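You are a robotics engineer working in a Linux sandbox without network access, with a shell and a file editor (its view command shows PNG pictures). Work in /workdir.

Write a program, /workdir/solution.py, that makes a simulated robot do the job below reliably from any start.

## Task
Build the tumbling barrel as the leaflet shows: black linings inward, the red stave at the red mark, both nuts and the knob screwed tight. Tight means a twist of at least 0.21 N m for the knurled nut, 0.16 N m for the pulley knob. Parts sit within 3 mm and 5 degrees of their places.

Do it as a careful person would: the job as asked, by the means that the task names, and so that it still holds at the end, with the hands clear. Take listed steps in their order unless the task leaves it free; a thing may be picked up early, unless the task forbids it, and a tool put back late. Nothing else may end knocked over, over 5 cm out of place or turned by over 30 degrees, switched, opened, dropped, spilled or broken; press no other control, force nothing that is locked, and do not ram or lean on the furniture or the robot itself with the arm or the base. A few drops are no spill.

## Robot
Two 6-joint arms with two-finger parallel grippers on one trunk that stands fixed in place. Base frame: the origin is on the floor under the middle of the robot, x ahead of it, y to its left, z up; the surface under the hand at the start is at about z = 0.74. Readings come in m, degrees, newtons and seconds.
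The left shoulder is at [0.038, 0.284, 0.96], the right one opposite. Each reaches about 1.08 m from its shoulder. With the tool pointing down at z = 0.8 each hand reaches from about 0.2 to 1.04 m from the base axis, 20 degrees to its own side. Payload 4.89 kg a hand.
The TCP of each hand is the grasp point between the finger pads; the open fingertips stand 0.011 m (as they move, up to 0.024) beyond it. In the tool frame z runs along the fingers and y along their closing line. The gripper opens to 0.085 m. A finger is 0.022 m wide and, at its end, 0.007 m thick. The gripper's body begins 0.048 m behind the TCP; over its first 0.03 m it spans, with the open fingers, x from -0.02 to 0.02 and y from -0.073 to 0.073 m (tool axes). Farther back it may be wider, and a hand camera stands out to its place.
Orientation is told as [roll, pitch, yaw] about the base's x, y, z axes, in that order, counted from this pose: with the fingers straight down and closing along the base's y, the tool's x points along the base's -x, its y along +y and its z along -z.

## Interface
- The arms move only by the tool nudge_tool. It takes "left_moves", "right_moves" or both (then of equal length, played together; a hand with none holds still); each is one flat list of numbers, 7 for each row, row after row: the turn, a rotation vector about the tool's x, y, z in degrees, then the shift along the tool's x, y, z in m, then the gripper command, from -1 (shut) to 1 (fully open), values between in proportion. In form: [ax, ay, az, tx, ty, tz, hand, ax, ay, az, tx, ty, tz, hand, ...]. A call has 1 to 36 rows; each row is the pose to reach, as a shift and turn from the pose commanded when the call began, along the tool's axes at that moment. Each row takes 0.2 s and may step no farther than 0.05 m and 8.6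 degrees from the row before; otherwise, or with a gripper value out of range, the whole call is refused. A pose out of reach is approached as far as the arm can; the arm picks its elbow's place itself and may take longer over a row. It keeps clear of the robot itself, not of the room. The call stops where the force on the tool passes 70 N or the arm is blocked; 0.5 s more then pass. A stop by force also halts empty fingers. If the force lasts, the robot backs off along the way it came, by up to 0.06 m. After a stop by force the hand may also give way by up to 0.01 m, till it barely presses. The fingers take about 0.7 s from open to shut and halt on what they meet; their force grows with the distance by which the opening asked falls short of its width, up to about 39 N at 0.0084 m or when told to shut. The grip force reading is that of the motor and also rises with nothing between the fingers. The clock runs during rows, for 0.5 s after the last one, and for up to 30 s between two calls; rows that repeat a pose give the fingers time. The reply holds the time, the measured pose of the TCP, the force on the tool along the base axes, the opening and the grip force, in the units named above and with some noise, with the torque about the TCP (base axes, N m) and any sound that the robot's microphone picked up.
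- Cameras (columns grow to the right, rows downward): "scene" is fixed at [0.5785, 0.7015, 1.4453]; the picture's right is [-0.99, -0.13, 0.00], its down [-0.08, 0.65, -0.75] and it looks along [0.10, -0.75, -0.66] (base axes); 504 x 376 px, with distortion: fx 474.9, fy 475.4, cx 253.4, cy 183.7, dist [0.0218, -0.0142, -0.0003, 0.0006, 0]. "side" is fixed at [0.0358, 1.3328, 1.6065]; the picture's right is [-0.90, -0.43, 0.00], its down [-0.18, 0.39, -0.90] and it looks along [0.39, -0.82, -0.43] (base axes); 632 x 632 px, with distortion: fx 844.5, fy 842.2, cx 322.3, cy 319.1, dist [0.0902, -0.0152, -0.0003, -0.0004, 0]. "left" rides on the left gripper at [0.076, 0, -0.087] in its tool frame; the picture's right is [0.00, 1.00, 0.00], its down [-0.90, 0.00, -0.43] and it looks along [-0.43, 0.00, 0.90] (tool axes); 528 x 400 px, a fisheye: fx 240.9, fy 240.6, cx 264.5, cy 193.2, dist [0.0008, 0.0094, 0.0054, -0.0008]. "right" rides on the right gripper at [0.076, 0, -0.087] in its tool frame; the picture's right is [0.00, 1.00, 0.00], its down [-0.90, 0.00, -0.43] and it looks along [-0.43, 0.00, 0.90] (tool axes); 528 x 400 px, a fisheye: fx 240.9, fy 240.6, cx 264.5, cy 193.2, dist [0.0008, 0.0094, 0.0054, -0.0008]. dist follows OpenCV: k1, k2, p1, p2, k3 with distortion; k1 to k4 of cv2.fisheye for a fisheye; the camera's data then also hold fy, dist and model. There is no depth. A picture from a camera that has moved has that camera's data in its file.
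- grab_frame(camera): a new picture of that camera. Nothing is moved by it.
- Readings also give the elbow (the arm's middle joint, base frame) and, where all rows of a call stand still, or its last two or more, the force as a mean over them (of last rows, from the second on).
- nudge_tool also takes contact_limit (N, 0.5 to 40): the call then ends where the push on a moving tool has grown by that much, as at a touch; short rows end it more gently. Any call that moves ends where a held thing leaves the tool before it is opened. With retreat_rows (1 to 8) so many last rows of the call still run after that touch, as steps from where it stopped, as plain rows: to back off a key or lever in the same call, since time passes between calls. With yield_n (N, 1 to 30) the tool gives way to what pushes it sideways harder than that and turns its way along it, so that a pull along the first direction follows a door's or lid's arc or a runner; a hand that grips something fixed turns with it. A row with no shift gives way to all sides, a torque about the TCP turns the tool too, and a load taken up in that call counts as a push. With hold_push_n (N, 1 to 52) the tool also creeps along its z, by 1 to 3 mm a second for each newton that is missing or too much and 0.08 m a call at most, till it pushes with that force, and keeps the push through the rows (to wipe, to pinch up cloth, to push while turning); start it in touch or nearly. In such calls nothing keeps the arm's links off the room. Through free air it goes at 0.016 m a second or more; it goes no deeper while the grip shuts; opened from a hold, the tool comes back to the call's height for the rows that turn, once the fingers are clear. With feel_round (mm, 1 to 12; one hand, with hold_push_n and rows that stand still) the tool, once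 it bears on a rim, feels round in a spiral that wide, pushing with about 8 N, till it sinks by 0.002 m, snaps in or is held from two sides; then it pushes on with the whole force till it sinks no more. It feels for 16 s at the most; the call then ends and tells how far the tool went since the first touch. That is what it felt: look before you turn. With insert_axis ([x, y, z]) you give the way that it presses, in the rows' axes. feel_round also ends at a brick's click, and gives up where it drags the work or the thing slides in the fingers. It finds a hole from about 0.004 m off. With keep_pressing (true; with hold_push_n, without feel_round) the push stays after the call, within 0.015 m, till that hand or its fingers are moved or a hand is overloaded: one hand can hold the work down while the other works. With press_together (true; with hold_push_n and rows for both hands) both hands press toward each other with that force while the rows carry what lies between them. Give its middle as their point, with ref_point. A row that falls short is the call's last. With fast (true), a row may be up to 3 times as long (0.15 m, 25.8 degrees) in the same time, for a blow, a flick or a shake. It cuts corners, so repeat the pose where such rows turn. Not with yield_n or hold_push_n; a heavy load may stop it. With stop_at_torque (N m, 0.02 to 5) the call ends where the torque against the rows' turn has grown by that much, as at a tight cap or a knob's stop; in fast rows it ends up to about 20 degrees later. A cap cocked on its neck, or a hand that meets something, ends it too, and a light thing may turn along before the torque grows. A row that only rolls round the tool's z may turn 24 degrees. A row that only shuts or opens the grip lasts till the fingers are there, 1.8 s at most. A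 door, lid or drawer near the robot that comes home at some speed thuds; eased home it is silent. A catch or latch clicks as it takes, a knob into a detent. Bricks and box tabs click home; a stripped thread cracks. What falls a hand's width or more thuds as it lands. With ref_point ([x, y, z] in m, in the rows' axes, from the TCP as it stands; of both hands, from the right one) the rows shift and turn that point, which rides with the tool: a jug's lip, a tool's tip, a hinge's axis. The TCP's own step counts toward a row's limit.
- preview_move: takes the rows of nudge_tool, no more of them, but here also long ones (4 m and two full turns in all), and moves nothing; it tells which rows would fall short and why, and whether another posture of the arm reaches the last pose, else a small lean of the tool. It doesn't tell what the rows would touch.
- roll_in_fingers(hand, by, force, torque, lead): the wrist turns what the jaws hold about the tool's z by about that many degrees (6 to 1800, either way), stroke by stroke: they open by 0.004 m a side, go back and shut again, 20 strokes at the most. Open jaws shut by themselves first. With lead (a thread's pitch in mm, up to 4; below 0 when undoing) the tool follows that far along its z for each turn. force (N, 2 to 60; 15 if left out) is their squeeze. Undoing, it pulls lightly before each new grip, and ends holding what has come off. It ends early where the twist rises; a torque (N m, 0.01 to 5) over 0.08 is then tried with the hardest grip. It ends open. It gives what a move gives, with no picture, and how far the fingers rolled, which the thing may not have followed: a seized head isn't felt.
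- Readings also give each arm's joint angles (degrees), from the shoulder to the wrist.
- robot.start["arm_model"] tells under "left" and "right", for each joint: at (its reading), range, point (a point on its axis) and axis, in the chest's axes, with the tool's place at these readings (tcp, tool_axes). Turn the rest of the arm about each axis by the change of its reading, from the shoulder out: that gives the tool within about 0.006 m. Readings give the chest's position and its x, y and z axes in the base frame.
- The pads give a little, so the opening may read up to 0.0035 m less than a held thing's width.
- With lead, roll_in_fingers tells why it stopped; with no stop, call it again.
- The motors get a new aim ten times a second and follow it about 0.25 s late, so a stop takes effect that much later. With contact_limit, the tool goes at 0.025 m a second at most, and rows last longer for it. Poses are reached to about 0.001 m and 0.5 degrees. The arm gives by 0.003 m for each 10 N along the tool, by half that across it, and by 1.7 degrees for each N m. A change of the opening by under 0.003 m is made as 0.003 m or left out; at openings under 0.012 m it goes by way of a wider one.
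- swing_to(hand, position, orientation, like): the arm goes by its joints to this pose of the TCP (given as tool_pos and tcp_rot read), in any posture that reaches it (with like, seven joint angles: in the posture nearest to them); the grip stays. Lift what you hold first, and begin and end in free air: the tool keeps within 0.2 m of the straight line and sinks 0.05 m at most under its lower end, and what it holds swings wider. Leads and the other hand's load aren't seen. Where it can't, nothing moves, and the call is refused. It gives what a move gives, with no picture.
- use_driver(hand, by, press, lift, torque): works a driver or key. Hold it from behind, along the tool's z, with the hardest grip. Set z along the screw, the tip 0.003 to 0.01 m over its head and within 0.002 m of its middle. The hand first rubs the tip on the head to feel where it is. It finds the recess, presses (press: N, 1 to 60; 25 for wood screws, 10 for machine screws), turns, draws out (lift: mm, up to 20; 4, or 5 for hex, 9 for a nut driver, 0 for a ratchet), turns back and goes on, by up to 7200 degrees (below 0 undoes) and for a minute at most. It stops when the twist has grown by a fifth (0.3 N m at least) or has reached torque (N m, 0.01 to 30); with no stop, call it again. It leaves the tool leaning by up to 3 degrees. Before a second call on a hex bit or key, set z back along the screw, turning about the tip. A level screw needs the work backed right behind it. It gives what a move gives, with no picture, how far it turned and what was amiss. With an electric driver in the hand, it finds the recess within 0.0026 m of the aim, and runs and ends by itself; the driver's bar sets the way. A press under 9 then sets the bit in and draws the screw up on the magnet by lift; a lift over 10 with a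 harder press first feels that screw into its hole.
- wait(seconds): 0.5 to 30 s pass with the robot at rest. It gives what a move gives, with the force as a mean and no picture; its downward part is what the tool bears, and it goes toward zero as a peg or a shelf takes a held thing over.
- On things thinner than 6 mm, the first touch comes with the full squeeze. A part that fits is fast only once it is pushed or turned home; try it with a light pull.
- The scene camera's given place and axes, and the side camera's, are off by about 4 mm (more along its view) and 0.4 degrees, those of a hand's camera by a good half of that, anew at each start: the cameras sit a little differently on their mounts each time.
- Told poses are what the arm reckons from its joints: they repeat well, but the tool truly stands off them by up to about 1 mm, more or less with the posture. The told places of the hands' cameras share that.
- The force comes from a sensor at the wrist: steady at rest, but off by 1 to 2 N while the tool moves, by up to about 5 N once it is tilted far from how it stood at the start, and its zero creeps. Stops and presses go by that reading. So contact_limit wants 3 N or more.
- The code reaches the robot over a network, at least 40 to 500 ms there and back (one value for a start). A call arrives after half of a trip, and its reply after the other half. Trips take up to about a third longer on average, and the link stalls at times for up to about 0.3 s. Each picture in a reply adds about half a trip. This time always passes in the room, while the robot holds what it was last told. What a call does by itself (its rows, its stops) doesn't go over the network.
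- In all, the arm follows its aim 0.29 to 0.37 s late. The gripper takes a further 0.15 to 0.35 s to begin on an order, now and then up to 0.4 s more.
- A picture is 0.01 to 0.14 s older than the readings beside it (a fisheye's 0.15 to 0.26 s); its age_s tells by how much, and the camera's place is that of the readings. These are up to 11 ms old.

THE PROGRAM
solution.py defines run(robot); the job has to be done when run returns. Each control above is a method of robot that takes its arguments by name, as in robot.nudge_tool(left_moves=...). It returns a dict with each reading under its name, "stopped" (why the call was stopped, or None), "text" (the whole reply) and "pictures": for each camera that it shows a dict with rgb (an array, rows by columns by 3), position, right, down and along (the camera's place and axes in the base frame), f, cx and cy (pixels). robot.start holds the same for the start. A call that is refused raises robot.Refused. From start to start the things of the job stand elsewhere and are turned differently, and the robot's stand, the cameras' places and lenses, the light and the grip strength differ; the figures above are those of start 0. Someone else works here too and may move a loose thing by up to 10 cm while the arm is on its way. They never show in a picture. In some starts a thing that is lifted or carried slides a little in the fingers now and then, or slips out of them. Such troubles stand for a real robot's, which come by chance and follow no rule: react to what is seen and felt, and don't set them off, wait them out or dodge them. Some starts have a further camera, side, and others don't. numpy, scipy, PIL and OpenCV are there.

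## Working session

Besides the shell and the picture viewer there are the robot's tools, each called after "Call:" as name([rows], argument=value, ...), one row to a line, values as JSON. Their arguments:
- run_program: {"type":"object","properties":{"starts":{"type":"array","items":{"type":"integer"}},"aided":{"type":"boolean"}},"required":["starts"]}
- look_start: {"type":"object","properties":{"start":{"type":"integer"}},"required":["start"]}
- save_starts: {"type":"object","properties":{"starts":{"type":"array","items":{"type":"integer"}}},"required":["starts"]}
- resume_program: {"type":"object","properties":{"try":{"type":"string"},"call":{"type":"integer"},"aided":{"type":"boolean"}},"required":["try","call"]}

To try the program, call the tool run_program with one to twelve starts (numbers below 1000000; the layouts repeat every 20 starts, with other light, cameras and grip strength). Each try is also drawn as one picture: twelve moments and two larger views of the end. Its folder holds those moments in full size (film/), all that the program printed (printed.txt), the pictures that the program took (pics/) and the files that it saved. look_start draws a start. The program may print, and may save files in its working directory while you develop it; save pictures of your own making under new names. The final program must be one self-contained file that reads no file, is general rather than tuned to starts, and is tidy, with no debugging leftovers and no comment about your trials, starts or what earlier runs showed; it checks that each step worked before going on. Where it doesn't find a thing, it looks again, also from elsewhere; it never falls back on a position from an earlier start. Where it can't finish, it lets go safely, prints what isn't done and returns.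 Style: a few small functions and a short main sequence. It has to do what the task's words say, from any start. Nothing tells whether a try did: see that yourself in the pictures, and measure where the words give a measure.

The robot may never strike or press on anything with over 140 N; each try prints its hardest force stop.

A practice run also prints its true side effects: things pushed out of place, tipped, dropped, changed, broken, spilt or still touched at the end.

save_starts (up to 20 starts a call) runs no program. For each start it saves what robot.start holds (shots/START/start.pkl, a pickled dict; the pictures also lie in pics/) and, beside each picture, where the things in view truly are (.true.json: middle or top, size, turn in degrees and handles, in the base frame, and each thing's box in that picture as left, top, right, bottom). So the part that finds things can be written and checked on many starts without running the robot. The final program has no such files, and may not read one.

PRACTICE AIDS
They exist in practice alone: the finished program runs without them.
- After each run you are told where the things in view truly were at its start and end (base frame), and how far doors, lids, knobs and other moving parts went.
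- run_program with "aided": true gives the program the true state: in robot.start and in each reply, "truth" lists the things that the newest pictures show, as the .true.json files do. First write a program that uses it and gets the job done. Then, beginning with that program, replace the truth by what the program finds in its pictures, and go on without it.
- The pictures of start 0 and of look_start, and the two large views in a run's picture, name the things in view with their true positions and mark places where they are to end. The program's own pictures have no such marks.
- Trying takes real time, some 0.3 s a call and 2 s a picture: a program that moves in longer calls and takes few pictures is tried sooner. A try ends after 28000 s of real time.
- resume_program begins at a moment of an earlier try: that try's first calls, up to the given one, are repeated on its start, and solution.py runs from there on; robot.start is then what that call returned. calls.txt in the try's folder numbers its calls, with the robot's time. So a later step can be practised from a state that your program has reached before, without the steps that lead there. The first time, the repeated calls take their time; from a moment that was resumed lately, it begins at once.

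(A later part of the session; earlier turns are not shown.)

View /workdir/v/a.png

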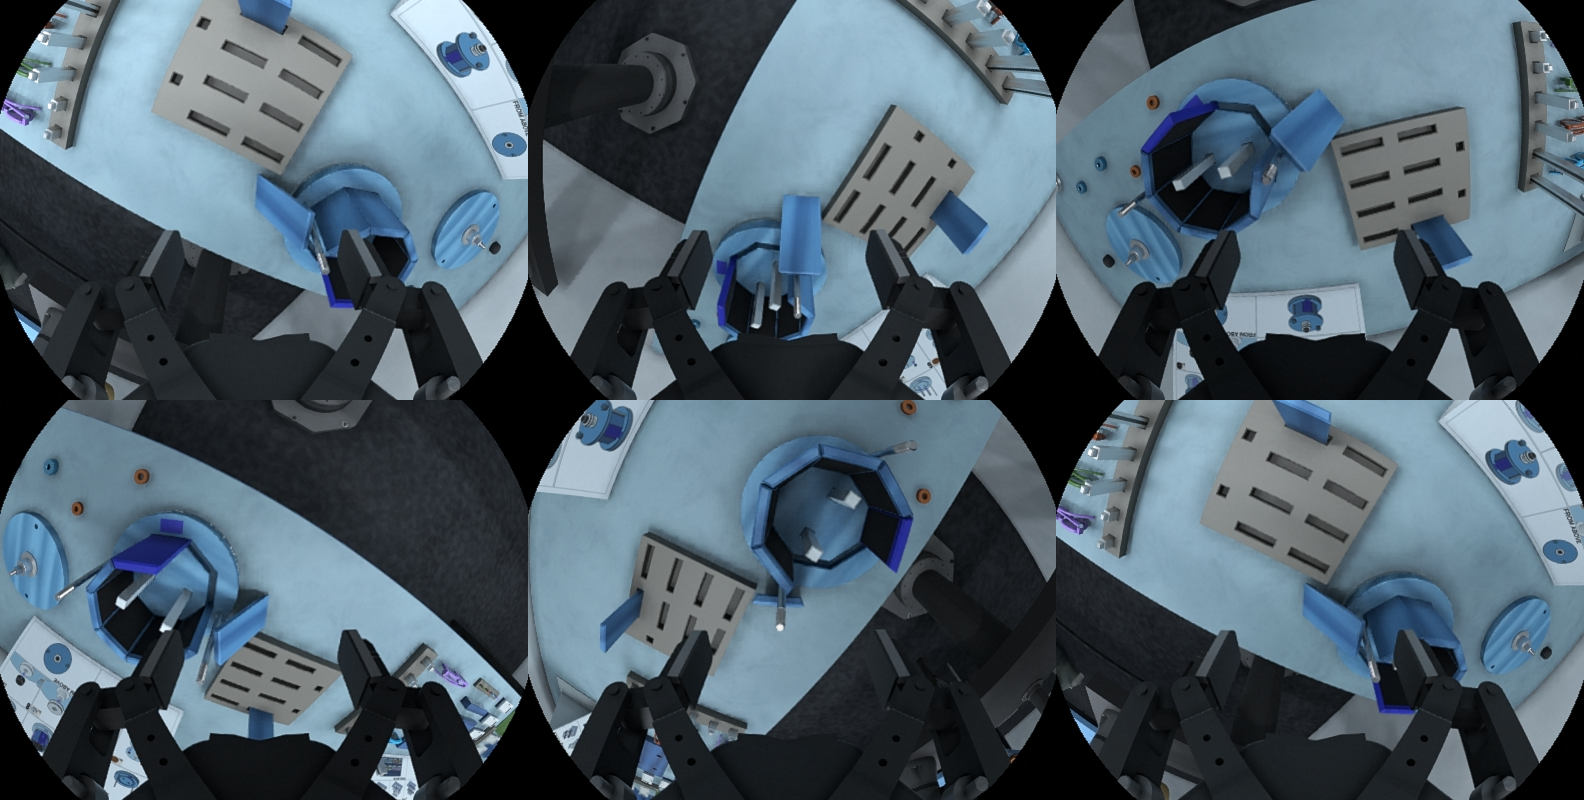

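```bash
cd /workdir && wc -l dev/p*.py && cat dev/p1_core.py && cat dev/p5_hand.py
```

```text
  214 dev/p1_core.py
  213 dev/p2_see.py
  132 dev/p3_models.py
  445 dev/p4_find.py
  388 dev/p5_hand.py
  212 dev/p6_steps.py
 1604 total
"""Builds the tumbling barrel: lifter bars, staves, top plate, spacers, nuts, pulley and knob.

Lengths are in metres and angles in degrees. A pose is [x, y, z, lean_x, lean_y, yaw]: the
thing stands upright (a tool points down), is turned by yaw and is then leant about x and y.
"""
import copy
from collections import namedtuple

import cv2
import numpy as np
from scipy import ndimage
from scipy.optimize import least_squares
from scipy.spatial.transform import Rotation

TABLE = 0.74
TOOL_DOWN = np.diag([-1.0, 1.0, -1.0])
CAMERA_PLACE = np.array([0.076, 0.0, -0.087])
CAMERA_AXES = np.array([[0, -0.9032, -0.4293], [1, 0, 0], [0, -0.4293, 0.9032]])
UP, YAW = np.eye(6)[[2, 5]]


class Trouble(Exception):
    """A step did not work."""


# ---------------------------------------------------------------- geometry

def turn(vector):
    return Rotation.from_rotvec(vector, degrees=True).as_matrix()


def wrap(angle, period=360):
    return (angle + period / 2) % period - period / 2


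def heading(angle):
    return np.array([np.cos(np.radians(angle)), np.sin(np.radians(angle))])


def bearing(vector):
    return np.degrees(np.arctan2(vector[1], vector[0]))


def apart(a, b):
    """The distance between two places as seen from above."""
    return np.linalg.norm(np.asarray(a)[..., :2] - np.asarray(b)[..., :2], axis=-1)


def pose_at(xy, z, yaw=0.0, lean=(0.0, 0.0)):
    return np.array([xy[0], xy[1], z, lean[0], lean[1], yaw], float)


def lean_of(pose):
    return np.linalg.norm(pose[3:5])


def spin(pose):
    """The rotation of a thing that stands at this pose."""
    return turn([pose[3], pose[4], 0]) @ turn([0, 0, pose[5]])


def tool_axes(pose):
    return spin(pose) @ TOOL_DOWN


def pose_of(position, rotation, near_yaw=0.0):
    """The pose with this place and spin."""
    lean = np.cross([0, 0, 1], rotation[:, 2]) + [1e-10, 0, 0]
    lean *= np.degrees(np.arctan2(np.linalg.norm(lean), rotation[2, 2])) / np.linalg.norm(lean)
    yaw = bearing((turn(lean).T @ rotation)[:, 0])
    return np.array([*position, lean[0], lean[1], near_yaw + wrap(yaw - near_yaw)])


def to_world(pose, points):
    return np.asarray(points) @ spin(pose).T + pose[:3]


def compose(frame, pose):
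    """A pose that is given in this frame, as seen from outside it."""
    return pose_of(to_world(frame, pose[:3]), spin(frame) @ spin(pose), frame[5] + pose[5])


def inverse(pose):
    return pose_of(-pose[:3] @ spin(pose), spin(pose).T, -pose[5])


def backed(pose, distance):
    """A tool pose drawn back along the fingers."""
    return compose(pose, distance * UP)


# ---------------------------------------------------------------- arms

class Arm:
    """One arm with its gripper and camera."""

    def __init__(self, robot, side):
        self.robot, self.side = robot, side
        self.base = np.add(robot.start["arm_model"][side]["point"][0], robot.start["chest position"])
        self.inward = 1 if side == "right" else -1
        self.opening, self.load, self.wall = 0.085, None, -np.inf
        self.camera_error, self.tint, self.unreached = np.zeros(6), None, []
        self.note(robot.start)

    def note(self, reply, aim=None):
        """Takes in the readings. The aim is the pose last commanded; where unknown, the measured one."""
        rotation = Rotation.from_euler("xyz", reply[self.side + "_tcp_rot"], degrees=True).as_matrix()
        joints = reply[self.side + "_joint angles"]
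        self.pose = pose_of(reply[self.side + "_tool_pos"], rotation, self.inward * (joints[0] - joints[6]))
        self.force = np.array(reply[self.side + "_ft_force"])
        self.twist = reply[self.side + "_torque"][2]
        self.width = reply[self.side + "_grip_width"]
        short = aim is not None and "out of reach" in reply["text"]
        self.aim = self.pose if aim is None or short or reply["stopped"] else aim
        if short and np.linalg.norm(aim[:3] - self.pose[:3]) > 0.01:
            self.unreached.append(aim)
            raise Trouble(f"the {self.side} arm fell short of {np.round(aim, 3)}")
        if self.load is not None and "left the tool" in (reply["stopped"] or ""):
            raise Trouble(f"the {self.load[0].name} has slipped out of the fingers")
        return reply["stopped"]

    def swing(self, place):
        """The bearing of the arm's plane with the wrist at this place; also the middle of the hand's roll."""
        return bearing(place[:3] - self.base) - self.inward * np.degrees(np.arcsin(min(1, 0.134 / apart(place, self.base))))

    def easiest(self, pose, period=360):
        """Of the poses that differ by whole periods of yaw, the one that twists the wrist least."""
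        return pose + YAW * (self.swing(pose) + wrap(pose[5] - self.swing(pose), period) - pose[5])

    def wrist(self, pose):
        """The three wrist joints at a pose; None if it is out of reach or they would touch the wall."""
        if any(np.all(np.abs(pose - other) < [0.03, 0.03, 0.03, 15, 15, 30]) for other in self.unreached):
            return None
        along = tool_axes(pose)[:, 2]
        hand = pose[:3] - 0.242 * along
        swing = self.swing(hand)
        left = np.append(heading(swing + 90), 0)
        link = np.cross(along, left)
        middle = hand - 0.1 * link / np.linalg.norm(link)
        joints = np.array([middle - 0.127 * self.inward * left, middle, hand])
        reach = np.linalg.norm(np.cross(joints[0] - self.base, left))
        if 0.2 < reach < 0.811 and abs(pose[5] - swing) < 168 and joints[:, 1].min() > self.wall + 0.07:
            return joints
        return None

    def within_reach(self, pose):
        """The pose, drawn toward the middle of the arm's range as far as is needed to reach it."""
        middle = self.base[:2] + (0.3, 0.15 * self.inward)
        for _ in range(80):
            if self.wrist(pose) is not None:
                break
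            pose = pose + pose_at(0.004 * heading(bearing(middle - pose[:2])), 0)
        return pose

    def play(self, poses, **options):
        """One call with a row for each pose. Returns why it was stopped, if it was."""
        if any(self.wrist(pose) is None for pose in poses[-1:] if pose is not self.aim):
            raise Trouble(f"the {self.side} arm cannot reach {np.round(poses[-1], 3)}")
        axes, grip = tool_axes(self.aim), 2 * self.opening / 0.085 - 1
        rows = [[*Rotation.from_matrix(axes.T @ tool_axes(p)).as_rotvec(degrees=True),
                 *(axes.T @ (p[:3] - self.aim[:3])), grip] for p in poses]
        reply = self.robot.nudge_tool(**{self.side + "_moves": np.ravel(rows).tolist()}, **options)
        return self.note(reply, None if "hold_push_n" in options else poses[-1])

    def rows_to(self, *poses, step=0.04, roll=7):
        rows, last = [], self.aim
        for pose in poses:
            change = pose - last
            count = int(np.ceil(max(np.linalg.norm(change[:3]) / step, np.linalg.norm(change[3:]) / roll, 1e-6)))
            rows += [last + change * (i + 1) / count for i in range(count)]
            last = pose
        return rows

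    def go(self, *poses, step=0.04, roll=7):
        """Moves through free air by way of these poses."""
        if any(self.wrist(pose) is None for pose in poses):
            raise Trouble(f"the {self.side} arm cannot reach {np.round(poses[-1], 3)}")
        rows = self.rows_to(*poses, step=step, roll=roll)
        for part in np.array_split(rows, int(np.ceil(len(rows) / 34))):
            stopped = self.play(part)
            if stopped:
                raise Trouble(stopped)

    def travel(self, pose, height=1.0):
        """Rises to a safe height, crosses over and comes down to the pose."""
        self.go(*[self.within_reach(end + max(0, height - end[2]) * UP) for end in (self.aim, pose)], pose)

    def feel(self, *poses, step=0.002, limit=6):
        """Moves gently by way of these poses. Returns why it was stopped, if it touched something."""
        rows = self.rows_to(*poses, step=step)
        for part in np.array_split(rows, int(np.ceil(len(rows) / 34))):
            stopped = self.play(part, contact_limit=limit)
            if stopped:
                return stopped
        return None

    def grip(self, opening):
        self.opening = float(np.clip(opening, 0, 0.085))
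        self.play([self.aim])
        return self.width

    def rest(self):
        self.note(self.robot.wait(seconds=0.5), self.aim)

    def settle(self):
        """Comes to rest in free air and makes up for any gap between the aim and the true pose."""
        wanted = self.aim
        self.rest()
        miss = self.pose - wanted
        miss *= np.abs(miss) > [0.0007] * 3 + [0.35] * 3
        if miss.any() and self.wrist(wanted) is not None:
            self.aim = wanted + miss
            self.go(wanted)
            self.rest()


# ---------------------------------------------------------------- picking up and putting down

def clearance(arm, bench, pose, opening, but):
    """How far the hand and wrist keep from the table and all but one thing on it; -1 if out of reach."""
    joints = arm.wrist(pose)
    if joints is None:
        return -1
    half, tip = opening / 2, fingertip(opening)
    fingers = [(x, side * (half + 0.006), tip - 0.008, 0.008) for x in (-0.005, 0.005) for side in (1, -1)]
    fingers += [(0, side * (half + 0.012), tip - 0.035, 0.018) for side in (1, -1)]
    body = [(0, y, -0.065, 0.024) for y in (-0.052, 0, 0.052)] + [(0, 0, z, 0.04) for z in (-0.11, -0.15, -0.19)]
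    spheres = np.array(fingers + body + [(0.077, 0, -0.103, 0.03), (-0.04, 0, -0.105, 0.026)])
    points = np.vstack([spheres[:, :3] @ tool_axes(pose).T + pose[:3], joints])
    room = np.minimum(bench.room(points, but), points[:, 2] - TABLE)
    room[:len(fingers)] = bench.room(points[:len(fingers)], but, 0 if but is None else but[2] - TABLE)
    return np.min(np.minimum(room, points[:, 1] - bench.wall) - [*spheres[:, 3], 0.06, 0.06, 0.06])


def best_of(arm, bench, poses, opening, but, limits=1):
    """Of these tool poses, the one with room enough on its way in that twists the wrist least, and that room."""
    poses = [arm.easiest(pose) for pose in poses]
    rooms = [min(clearance(arm, bench, backed(pose, back), opening, but) for back in (0, 0.03, 0.06)) for pose in poses]
    return max(zip(poses, np.minimum(rooms, limits)),
               key=lambda option: min(option[1], 0.02) - 2e-5 * abs(option[0][5] - arm.swing(option[0])))


def grasp_at(part, pose, yaw, lean):
    """The tool pose that has the part between the pads, with the fingertips just over its shoulder."""
    tip = fingertip(part.width)
    pad = turn([0, lean, 0]) @ [0.011 * lean / 45, 0, 0.005 - tip]
    height = part.shoulder + 0.0015 + np.abs(heading(lean)) @ [tip, 0.011]
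    return compose(pose + yaw * YAW, pose_at((-pad[0], 0), height, 0, (0, lean)))


def plan_grasp(arm, bench, part, pose):
    """A grasp from straight above, or a leaning one where reach or room ask for it."""
    options = []
    for lean in (0, 15, 25, 35):
        yaws = (-90, 90) if part is PLATE and not lean else range(0, 360, 10)
        poses = [grasp_at(part, pose, yaw, side) for yaw in yaws for side in {lean, -lean}]
        options.append(best_of(arm, bench, poses, part.width + 0.022, pose))
        if options[-1][1] > 0.006:
            break
    grasp, room = max(options, key=lambda option: option[1])
    if room < -0.003:
        raise Trouble(f"there is no room to take the {part.name}")
    return grasp


def sight(view, part, pose):
    """The kind and exact pose of a part that was seen near this pose."""
    if part is PLATE:
        seen, match = search([view], part.edges, pose, range(-10, 11, 5), 0.012, 0.002)
        if match > 0.35:
            return part, seen
    else:
        kind, seen, margin = find_flat([view], part, pose, 0.02, 0.002)
        if part is PULLEY and margin > -0.08:
            return kind, seen + square_turn(view, seen) * YAW
        if margin > 0:
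            return kind, seen
        seen, score = find_lying([view], part, pose, 0.021, 0.0015)
        if score > 0.7:
            return on_its_rim(part), seen
    raise Trouble(f"the {part.name} is no longer where it was")


def close_on(arm, kind, grasp, pose):
    """Goes down to the grasp, grips the thing that stands at this pose and lifts it a little."""
    arm.go(backed(grasp, 0.045 if isinstance(kind, Post) else 0.03))
    if arm.feel(grasp, step=0.005, limit=8):
        raise Trouble(f"something is in the way to the {kind.name}")
    if abs(arm.grip(0) - kind.width) > 0.003:
        raise Trouble(f"the fingers missed the {kind.name}")
    held = compose(inverse(arm.pose), pose)
    arm.load = kind, held * [1, 0, 1, 0, 1, 1]
    arm.go(grasp + 0.025 * UP, step=0.01)


def draw_clear(arm, bench, kind, pose):
    """Draws a thing toward the open table, with the shut fingertips on its top."""
    ways = np.array([np.outer((0.02, 0.04, 0.06), [*heading(angle), 0]) for angle in range(0, 360, 15)])
    points = to_world(pose, np.outer((-1, 0, 1), (kind.radius, 0, 0))) + ways[:, :, None]
    room = np.min([bench.room(points), points[..., 0] - bench.front, 0.95 - apart(points, arm.base)], 0)
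    shift = pose_at(ways[np.argmax(np.sum(np.sqrt(np.maximum(room, 0)), (1, 2))), -1], 0)
    top, places = kind._replace(width=0, shoulder=kind.height), [compose(pose, pose_at((0, y), 0)) for y in (-0.004, 0, 0.004)]
    for lean in (0, 25, 45):
        touches = [arm.easiest(grasp_at(top, place, yaw, lean)) for place in places for yaw in range(0, 360, 30)]
        touch, room = best_of(arm, bench, touches, 0, pose, [clearance(arm, bench, at + shift, 0, pose) for at in touches])
        if room > -0.005:
            arm.opening, bench.last_held = 0, bench.last_held + shift
            arm.travel(backed(touch, 0.03))
            arm.feel(touch - 0.004 * UP, limit=4)
            arm.play(arm.rows_to(arm.aim + shift, step=0.004), hold_push_n=5)
            return


def pick_fallen(arm, bench, kind, pose):
    """Takes a thing that does not stand right by its sides: at a lean, to turn it up, or else to lay it elsewhere."""
    is_post, options = isinstance(kind.raised, Post), []
    arm.opening = kind.width + 0.018
    for lean in (45, 30, 0) if is_post else (45, 0):
        # Between the corners of leaning pads a stave swivels unless it is held near its middle.
        offsets = [lean / 7000] if not is_post else (0.004, 0.012, -0.004) if lean else (0, 0.02, -0.02, 0.04, -0.04)
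        for yaw in range(0, 360, max(kind.period, 15)):
            end = pose + yaw * YAW
            places = [compose(end, pose_at((x, 0), 0)) for x in offsets]
            grasps = [grasp_at(kind, place, side, lean) for place in places for side in ((0,) if lean else (0, 180))]
            grasp, room = best_of(arm, bench, grasps, arm.opening, pose)
            options.append((room, lean, grasp, end))
        if max(option[0] for option in options) > 0.002:
            break
    room, lean, grasp, end = max(options, key=lambda option: option[0])
    if room < -0.004:
        draw_clear(arm, bench, kind, pose)
        raise Trouble(f"there was no room to take the {kind.name}")
    arm.travel(backed(grasp, 0.06))
    if lean:
        kind, end = kind.raised, compose(end, pose_at((-kind.raised.height / 2, 0), kind.height / 2, 0, (0, 90)))
    close_on(arm, kind, grasp, end)


def pick_up(arm, bench, part, pose):
    """Takes the loose part that was seen at this pose."""
    bench.tried.append(pose)
    grasp = plan_grasp(arm, bench, part, pose)
    bench.loose = [item for item in bench.loose if item[1] is not pose]
    arm.opening = part.width + 0.022
    arm.travel(backed(grasp, 0.06))
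    kind, seen = sight(look(arm), part, pose)
    if kind is part:
        close_on(arm, part, grasp + pose_at(seen - pose, 0), seen)
    else:
        pick_fallen(arm, bench, kind, seen)


def tool_at(arm, pose):
    """The tool pose that has the held thing at this pose."""
    return compose(pose, inverse(arm.load[1]))


def carry(arm, bench, goal):
    """Takes the held thing to this tool pose, no higher than is needed, so that it cannot fall far."""
    kind, held = arm.load

    def at(pose, height):
        return arm.within_reach(pose + (height - pose[2]) * UP)

    def is_clear(pose):
        corners = corners_of(kind, compose(pose, held))
        middle = corners.mean(0)
        ground = TABLE + bench.ground(middle, apart(corners, middle).max() + 0.015)
        return corners[:, 2].min() > ground + 0.015 and clearance(arm, bench, pose, kind.width, None) > 0.008

    change = goal - arm.aim
    shares = np.linspace(0, 1, 3 + int(np.linalg.norm(change[:2]) / 0.02 + np.linalg.norm(change[3:]) / 10))
    way = arm.aim + change * np.minimum(1, np.outer(shares, (1, 1, 1, 2, 2, 2)))
    swings = np.array([arm.swing(pose) for pose in way])
    way[:, 5] += swings - swings[0] - (swings[-1] - swings[0]) * np.minimum(1, 2 * shares)
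    heights = [next((z for z in np.arange(0.79, 1.03, 0.015) if is_clear(at(pose, z))), 1.03) for pose in way]
    arm.go(*map(at, way, ndimage.maximum_filter1d(heights, 3)), goal, step=0.025)


def let_go(arm, spread=0.014):
    arm.grip(arm.width + spread)
    arm.load = None
    arm.go(arm.within_reach(backed(arm.aim, 0.05)))


def free_spot(arm, bench, radius, near, avoid=()):
    """The nearest bare place with room to work at."""
    steps = np.arange(-0.4, 0.41, 0.01)
    points = np.stack(np.meshgrid(near[0] + steps, near[1] + steps, [TABLE]), -1).reshape(-1, 3)
    room = np.min([bench.room(points), points[:, 0] - bench.front, *[gap_to(block, points) for block in avoid]], 0) - radius
    good = (points[:, 0] > bench.front + radius + 0.025) & (points[:, 1] > bench.wall + 0.21)
    good &= (apart(points, arm.base) > 0.36) & (apart(points, arm.base) < 0.84) & (arm.inward * points[:, 1] < 0.35)
    return points[np.argmax(np.minimum(room, 0.045) - 0.05 * apart(points, near) - ~good)]


def room_to_retake(arm, bench, kind, place):
    """The room to spare for taking a thing from this place: from above, or at a lean if it is yet to be turned up."""
    if isinstance(kind, Post):
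        return 1
    lean, spread, wanted = (45, 0.018, 0) if kind.raised else (0, 0.022, 0.006)
    return best_of(arm, bench, [grasp_at(kind, place, 0, lean)], kind.width + spread, None)[1] - wanted


def plan_set_down(arm, bench, radius, avoid):
    """A free spot from which the held thing can be taken again, and the tool pose there."""
    kind, options = arm.load[0], []
    while len(options) < 6 and all(room < 0.002 for _, _, room in options):
        spot = free_spot(arm, bench, radius, arm.aim, [*avoid, *[Block(tried, 0, 0.1) for tried, _, _ in options]])
        places = [pose_at(spot, TABLE, yaw) for yaw in range(0, 360, 15)]
        later = [room_to_retake(arm, bench, kind, place) for place in places]
        poses = [tool_at(arm, place) for place in places]
        options.append((places[0], *best_of(arm, bench, poses, kind.width + 0.014, None, later)))
    return max(options, key=lambda option: option[2])[:2]


def set_aside(arm, bench, avoid=()):
    """Puts the held thing down at a free place."""
    kind, held = arm.load
    parts = [part for part in bench.wanted if part.name == kind.name][:1]
    spot, target = plan_set_down(arm, bench, kind.radius if parts and not kind.raised else 0.06, avoid)
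    carry(arm, bench, target + 0.025 * UP)
    arm.settle()
    arm.feel(target - 0.006 * UP, limit=4)
    bench.last_held = pose_at(spot, TABLE, compose(arm.pose, held)[5])
    bench.loose += [(part, bench.last_held) for part in parts]
    let_go(arm)


def fetch(arm, bench, part):
    """Gets a part upright into the upright hand. One that had to be taken otherwise is first put down anew."""
    pose = place_of(arm, bench, part)
    for _ in range(6):
        pick_up(arm, bench, part, pose)
        if arm.load[0] is part and lean_of(arm.aim) < 5:
            return
        set_aside(arm, bench)
        pose = bench.last_held
    raise Trouble(f"the {part.name} cannot be taken from above")


def turn_on_rim(arm, bench):
    """Gives the held part the first of the two quarter turns that bring its other face up."""
    part, held = arm.load
    upturned = part._replace(raised=on_its_rim(part))
    arm.load = upturned, held
    set_aside(arm, bench)
    pick_fallen(arm, bench, upturned, bench.loose.pop()[1])
    set_aside(arm, bench)


def top_grasp(arm, bench, kind, pose, seat):
    """The tool pose that takes a post by its top, from a side that suits its seat in the foot."""
    grips = [pose_at((0, 0), kind.height - 0.011, side) for side in (-90, 90)]
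    goals = [arm.easiest(compose(compose(bench.foot, seat), grip)) for grip in grips]
    ease = [1 if kind is BAR else (126 - abs(goal[5] - arm.swing(goal))) / 43 for goal in goals]
    arm.opening = kind.width + 0.016
    return best_of(arm, bench, [compose(pose, grip) for grip in grips], arm.opening, pose, ease)[0]


def draw_post(arm, bench, seat):
    """Takes the next stave or bar from its slot."""
    kind, slot = bench.stock[0]
    pose = compose(bench.rack, slot)
    grasp = top_grasp(arm, bench, kind, pose, seat)
    arm.travel(arm.within_reach(grasp + 0.073 * UP), 0.96)
    rack, match = fit([look(arm)], bench.rack_edges(), bench.rack)
    if match < 0.25 or apart(rack, bench.rack) > 0.003:
        raise Trouble("the stave holder is no longer where it was")
    bench.stock, bench.stray, bench.last_held = bench.stock[1:], kind, pose
    close_on(arm, kind, grasp, pose)


def retake_post(arm, bench, seat):
    """Finds the post that was dropped or put aside and takes it by its top. A fallen one is stood up first."""
    kind, misses = bench.stray, 0
    for again in range(8):
        near = bench.last_held + pose_at(0.1 * (misses > 1) * heading(120 * misses), 0)
        pose = find_post(views_round(arm, near, again), bench, kind, near)
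        if pose is None:
            misses += 1
            continue
        bench.last_held, misses = compose(pose, kind.height / 3 * UP), 0
        if lean_of(pose) < 40:
            grasp = top_grasp(arm, bench, kind, pose, seat)
            arm.travel(arm.within_reach(backed(grasp, 0.06)))
            return close_on(arm, kind, grasp, pose)
        pick_fallen(arm, bench, *as_fallen(kind, pose))
        set_aside(arm, bench)
        bench.last_held = compose(bench.last_held, pose_at((-0.01, 0), 0))
    raise Trouble(f"the {kind.name} is not to be seen standing")


def route(arm, bench, start, goal):
    """A level way for a post that keeps off tall things, the table's edge and the limit of the arm's reach."""
    steps = np.arange(-90, 91) * 0.005
    points = np.stack(np.meshgrid(goal[0] + steps, goal[1] + steps, [TABLE], indexing="ij"), -1)[:, :, 0]
    room = np.minimum(bench.room(points, over=FOOT_TOP), bench.room(points, over=np.inf) - 0.05)
    price = np.exp((0.047 - room) / 0.004) + 100 * np.maximum(bench.front + 0.09 - points[..., 0], 0)
    price = np.pad((price + 1e4 * (apart(points, arm.base) > 0.895))[1:-1, 1:-1], 1, constant_values=np.inf)
    cost, lengths = np.where(apart(points, goal) < 0.001, 0, np.inf), np.hypot(*np.mgrid[-1:2, -1:2])
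    for _ in range(200):
        cost = np.minimum(cost, ndimage.grey_erosion(cost, structure=-lengths) + price)
    cells = [np.array(np.unravel_index(apart(points, start).argmin(), cost.shape))]
    while cost[tuple(cells[-1])] > 0:
        i, j = cells[-1] - 1
        cells.append(cells[-1] - 1 + np.unravel_index((cost[i:i + 3, j:j + 3] + lengths + 1e9 * (lengths == 0)).argmin(), (3, 3)))
    places = ndimage.uniform_filter1d(points[tuple(np.transpose(cells))][:, :2], 3, axis=0, mode="nearest")
    return np.vstack([start[:2], places[2:-2:2], goal[:2]])


def carry_post(arm, bench, goal):
    """Takes the held post to this pose, low down, so that it cannot fall far. Returns the last view.

    Before the post passes over anything higher, it is checked how it sits in the fingers.
    """
    kind, start = arm.load[0], compose(arm.aim, arm.load[1])
    places = route(arm, bench, start, goal)
    way = np.linspace(pose_at(start, goal[2], start[5]), goal, len(places))
    way[:, :2] = places
    stops = sorted({0, *np.flatnonzero(np.diff(bench.ground(places, kind.radius + 0.003)) > 0.004), len(way) - 1})
    for first, last in zip([0] + stops, stops):
        if arm.feel(*[tool_at(arm, pose) for pose in way[first:last + 1]], step=0.015):
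            raise Trouble(f"something is in the way of the {kind.name}")
        view = look(arm)
        arm.load = kind, arm.load[1] + slide_of_post(view) * UP
        if arm.load[1][2] + kind.height < -0.013:
            raise Trouble(f"the {kind.name} has slid too far in the fingers")
    return view


# ---------------------------------------------------------------- fitting and screwing

def tool_for(arm, bench, seat, roll=0):
    """The tool pose that brings the held thing to its seat in the barrel, with the wrist near this roll."""
    poses = [arm.easiest(tool_at(arm, compose(bench.foot, seat + yaw * YAW))) for yaw in range(0, 360, arm.load[0].period)]
    return min(poses, key=lambda pose: abs(pose[5] - arm.swing(pose) - roll))


def line_up(arm, bench, seat, height, roll=0):
    """Carries the held thing over its seat and makes sure of the barrel's place. Returns the tool pose at the seat."""
    target = tool_for(arm, bench, seat, roll)
    carry(arm, bench, arm.within_reach(target + (height - target[2]) * UP))
    view = look(arm)
    if bench.attempt < 3 and has_slid(view):
        raise Trouble(f"the {arm.load[0].name} has slid in the fingers")
    if arm.load[0] is not PLATE and barrel_has_moved(bench, view):
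        measure_barrel(arm, bench)
        target = tool_for(arm, bench, seat, roll)
        arm.travel(arm.within_reach(target + (height - target[2]) * UP), height)
    return target


def press_home(arm, target, slack):
    """Lowers the held thing until it rests at the target; where it catches on a rim, feels for the way in."""
    kind = arm.load[0]
    for spiral in (0, 0, 0, 3, 6):
        if spiral:
            arm.play([arm.aim] * 3, hold_push_n=8, feel_round=spiral)
        arm.feel(arm.aim + (target[2] - 0.004 - arm.aim[2]) * UP)
        if abs(arm.width - kind.width) > 0.003:
            break
        if arm.pose[2] < target[2] + slack:
            return
    raise Trouble(f"the {kind.name} does not go home")


def roll_down(arm, part, by, step, **options):
    """Turns the gripped part clockwise and follows its thread; takes a new grip first if the wrist is at its end.

    Returns how far the hand turned and whether the twist stopped it.
    """
    if arm.aim[5] - min(by, 54) < arm.swing(arm.aim) - 155:
        arm.grip(part.width + 0.009)
        arm.go(arm.aim + (arm.swing(arm.aim) + 155 - arm.aim[5]) * YAW, roll=23.5)
        arm.settle()
        if abs(arm.grip(0) - part.width) > 0.003:
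            raise Trouble(f"the fingers missed the {part.name}")
    start = arm.aim
    by = min(by, start[5] - arm.swing(start) + 155)
    stopped = arm.play(arm.rows_to(start - by * (YAW + PITCH / 360 * UP), roll=step), **options)
    return start[5] - arm.aim[5], "torque" in (stopped or "")


def run_down(arm, part):
    """Gives the part the five turns for which it runs free, or fewer if it resists."""
    left, stops = 5 * 360, 0
    while left > 1 and stops < 3:
        turned, stopped = roll_down(arm, part, left, 23.5, stop_at_torque=0.15)
        left, stops = left - turned, stops + stopped


def tighten(arm, part, twist, beyond):
    """Turns the part on until it resists with this twist, and makes sure of that over up to so many degrees more."""
    for _ in range(40):
        if roll_down(arm, part, 54, 3, stop_at_torque=twist)[1] or arm.twist > twist:
            felt = []
            while 6 * len(felt) < beyond and max(felt, default=0) < 1.4 * twist:
                roll_down(arm, part, 6, 6)
                felt.append(arm.twist)
            if max(felt, default=twist) > 0.7 * twist:
                return
    raise Trouble(f"the {part.name} does not get tight")
```

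```bash
cd /workdir && cat dev/p6_steps.py
```

```text
# ---------------------------------------------------------------- the steps

def bring_foot_near(left, right, bench):
    """Slides the foot to where both hands can work over it, if it stands too far away."""
    def reach(places):
        return np.maximum(apart(places, left.base), apart(places, right.base))

    measure_barrel(right, bench, calibrate=True)
    while reach(bench.foot) > 0.795:
        steps = np.arange(-0.2, 0.2, 0.005)
        goals = bench.foot[:3] + np.stack(np.meshgrid(steps, steps, [0.0]), -1).reshape(-1, 3)
        goals = goals[(reach(goals) < 0.785) & (goals[:, 0] > bench.front + 0.105)]
        ways = np.linspace(bench.foot[:3], goals, 6)[1:]
        large = [block for block in bench.blocks(bench.foot) if block.radius > 0.09 or any(block.half)]
        room = np.min([gap_to(block, ways) for block in large], (0, 1)) - 0.1
        crowd = sum(apart(ways, pose).min(0) < 0.15 for part, pose in bench.loose if part is not PLATE)
        best = np.argmax(10 * np.minimum(room, 0.03) - apart(goals, bench.foot) - 0.03 * crowd)
        in_the_way = [item for item in bench.loose if item[0] is not PLATE and apart(ways[:, best], item[1]).min() < 0.15]
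        for part, pose in in_the_way:
            pick_up(right, bench, part, pose)
            set_aside(right, bench, [Block(pose_at(place, TABLE), 0.1, 0.1) for place in ways[:, best]])
        if in_the_way:
            measure_barrel(right, bench)
        slide_foot(right, bench, goals[best])
        measure_barrel(right, bench, calibrate=True)


def slide_foot(arm, bench, goal):
    """Slides the foot over the table, with one finger in its groove and one on its rim."""
    grips = [compose(bench.foot, pose_at(0.085 * heading(angle), 0.0465, angle + side))
             for angle in (-112.5, -67.5, 67.5, 112.5) for side in (-90, 90)]
    shift = pose_at(goal[:2] - bench.foot[:2], 0)
    ahead = [grip for grip in grips if (grip - bench.foot) @ shift > 0]
    grip, room = best_of(arm, bench, ahead, 0.037, bench.foot)
    arm.opening = 0.037
    arm.travel(grip + 0.03 * UP)
    if barrel_has_moved(bench, look(arm)) or arm.feel(grip, step=0.004, limit=8) or abs(arm.grip(0) - 0.0305) > 0.003:
        raise Trouble("the fingers missed the foot's rim")
    arm.go(grip + shift, step=0.01)
    bench.foot = bench.foot + shift
    let_go(arm, 0.0065)


def set_post(arm, bench, kind, seat):
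    """Moves a bar or stave from the holder to its seat. A stave comes in from outside, between its neighbours."""
    (draw_post if bench.stray is None else retake_post)(arm, bench, seat)
    # The way in leans away from the nearer rod.
    way_in = bench.foot[5] + seat[5] + 180 + 11 * np.sign(seat[0] * seat[1])
    outside = pose_at((0.045 if kind is STAVE else 0.02) * heading(way_in), 0)
    over = (FOOT_TOP - GROOVE_FLOOR + 0.008) * UP
    goal = compose(tool_for(arm, bench, seat), arm.load[1])
    if barrel_has_moved(bench, carry_post(arm, bench, goal + over + outside), 0.0027):
        raise Trouble("the barrel is no longer where it was")
    target = tool_at(arm, goal)
    if arm.feel(target + over + outside, target + over, step=0.005):
        raise Trouble(f"something is in the way of the {kind.name}")
    arm.settle()
    press_home(arm, target, 0.008)
    bench.built.append((kind, seat))
    bench.stray = None
    let_go(arm, 0.01)


def put_on(arm, bench, part, seat):
    """Fetches a part and lowers it over the rods or the shaft. A nut or knob is run down most of its thread."""
    mouth = SHAFT_TOP if part is PULLEY or part is KNOB else ROD_TOP
    thread = THREAD * (part is NUT or part is KNOB)
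    if part is PLATE:
        measure_barrel(arm, bench)
    elif bench.attempt:
        bench.read_on_top(measure_barrel(arm, bench), part, seat[2] + thread)
    for _ in range(3):
        fetch(arm, bench, part)
        target = line_up(arm, bench, seat, 1.0, 150 * (thread > 0))
        over = target + (mouth + 0.006 - seat[2]) * UP
        arm.go(over)
        arm.settle()
        press_home(arm, target + thread * UP, 0.003 if thread else 0.0045)
        if arm.pose[2] > target[2] + thread - 0.0025 or not thread:
            break
        # A nut that is upside down slides past the start of the thread.
        arm.go(over, step=0.005)
        turn_on_rim(arm, bench)
    else:
        raise Trouble(f"the {part.name} finds no thread")
    arm.load = None
    bench.wanted.remove(part)
    bench.built.append((part, seat))
    if thread:
        run_down(arm, part)
    let_go(arm)


def screw_home(arm, bench, part, seat, twist, beyond):
    """Takes hold of a nut or knob on its thread and tightens it."""
    for _ in range(2):
        grasp = grasp_at(part, compose(bench.foot, seat), 0, 0)
        grasp[5] = arm.swing(grasp) + 155
        arm.opening = part.width + 0.014
        arm.travel(arm.within_reach(grasp + 0.08 * UP), 0.99)
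        if not barrel_has_moved(bench, look(arm)):
            break
        measure_barrel(arm, bench)
    arm.go(grasp + 0.03 * UP)
    arm.settle()
    if arm.feel(grasp, step=0.005, limit=8) or abs(arm.grip(0) - part.width) > 0.003:
        raise Trouble(f"the fingers missed the {part.name}")
    tighten(arm, part, twist, beyond)
    let_go(arm)


def turn_to_posts(left, right, bench):
    park(right)
    left.opening = 0.085
    measure_barrel(left, bench, calibrate=True)
    measure_rack(left, bench)
    read_staves(left, bench)


def plan(left, right, bench):
    """The job as a list of steps: what each is called, the arm that does it, the seat that it fills and the call."""
    def fit_part(part, seat):
        return f"the {part.name}", right, seat, lambda: put_on(right, bench, part, seat)

    def fit_post(kind, seat):
        return f"a {kind.name}", left, seat, lambda: set_post(left, bench, kind, seat)

    def turn_tight(part, seat, twist, beyond=0):
        return f"tightening the {part.name}", right, None, lambda: screw_home(right, bench, part, seat, twist, beyond)

    rods = (-ROD_SPAN, ROD_SPAN)
    nuts, knob = [pose_at((x, 0), NUT_SEAT) for x in rods], pose_at((0, 0), KNOB_SEAT)
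    return [
        ("finding the parts", right, None, lambda: survey(left, right, bench)),
        ("bringing the foot within reach", right, None, lambda: bring_foot_near(left, right, bench)),
        ("finding the staves", left, None, lambda: turn_to_posts(left, right, bench)),
        *[fit_post(BAR, pose_at((x, 0), GROOVE_FLOOR, 90)) for x in (-SOCKET_SPAN, SOCKET_SPAN)],
        *[fit_post(STAVE, pose_at(STAVE_RING * heading(a), GROOVE_FLOOR, a + 180)) for a in MARK + 45 * np.arange(8)],
        ("clearing the left hand", left, None, lambda: park(left)),
        fit_part(PLATE, pose_at((0, 0), PLATE_SEAT)),
        *[fit_part(SPACER, pose_at((x, 0), SPACER_SEAT)) for x in rods],
        *[fit_part(NUT, seat) for seat in nuts],
        # By turns, since a nut that is tight on one side alone tips the top plate.
        *[turn_tight(NUT, seat, 0.11) for seat in nuts],
        *[turn_tight(NUT, seat, 0.245, 60) for seat in nuts + nuts[:1]],
        fit_part(PULLEY, pose_at((0, 0), PULLEY_SEAT)),
        fit_part(KNOB, knob),
        *[turn_tight(KNOB, knob, 0.2, 30)] * 2,
        ("clearing the right hand", right, None, lambda: park(right))]


def get_clear(arm, bench):
    """Lifts the hand clear after a step that went wrong, and puts aside anything that it still holds."""
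    load, arm.load = arm.load, None
    arm.play([arm.aim] * 3)
    if load is not None:
        bench.last_held = compose(arm.pose, load[1])
        arm.load = load if abs(arm.width - load[0].width) < 0.004 else None
    if arm.load is None and arm.opening < arm.width + 0.003 and arm.width > 0.003:
        arm.grip(arm.width + 0.012)
    arm.play(arm.rows_to(arm.within_reach(arm.aim + 0.03 * UP), step=0.01))
    if arm.load is not None:
        set_aside(arm, bench)
    arm.go(arm.within_reach(arm.aim + (1.05 - arm.aim[2]) * UP))


def recover(arm, bench):
    """Gets the hand clear and looks at things anew."""
    get_clear(arm, bench)
    arm.opening = 0.085
    measure_barrel(arm, bench)
    if arm.side == "right":
        look_over(arm, bench)
    elif bench.stock:
        measure_rack(arm, bench)


def carry_out(step, bench):
    """Does a step, trying again where it goes wrong. Returns whether it is done."""
    name, arm, seat, action = step
    for bench.attempt in range(10):
        try:
            if bench.attempt and bench.foot is not None:
                recover(arm, bench)
            if not bench.has(seat):
                action()
            return True
        except (Trouble, ValueError, arm.robot.Refused) as trouble:
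            print(f"Trouble with {name}: {trouble}.")
    return False


def give_up(arm, bench):
    """Puts down what the hand holds and takes it out of the way."""
    for action in (lambda: get_clear(arm, bench), lambda: park(arm)):
        try:
            action()
        except (Trouble, arm.robot.Refused) as trouble:
            print(f"Trouble with clearing the hand: {trouble}.")


def run(robot):
    left, right, bench = Arm(robot, "left"), Arm(robot, "right"), Bench()
    steps = plan(left, right, bench)
    for index, step in enumerate(steps):
        if not carry_out(step, bench):
            give_up(step[1], bench)
            print(f"Not done: {', '.join(name for name, *_ in steps[index:])}.")
            return
    print("The barrel is built.")
```

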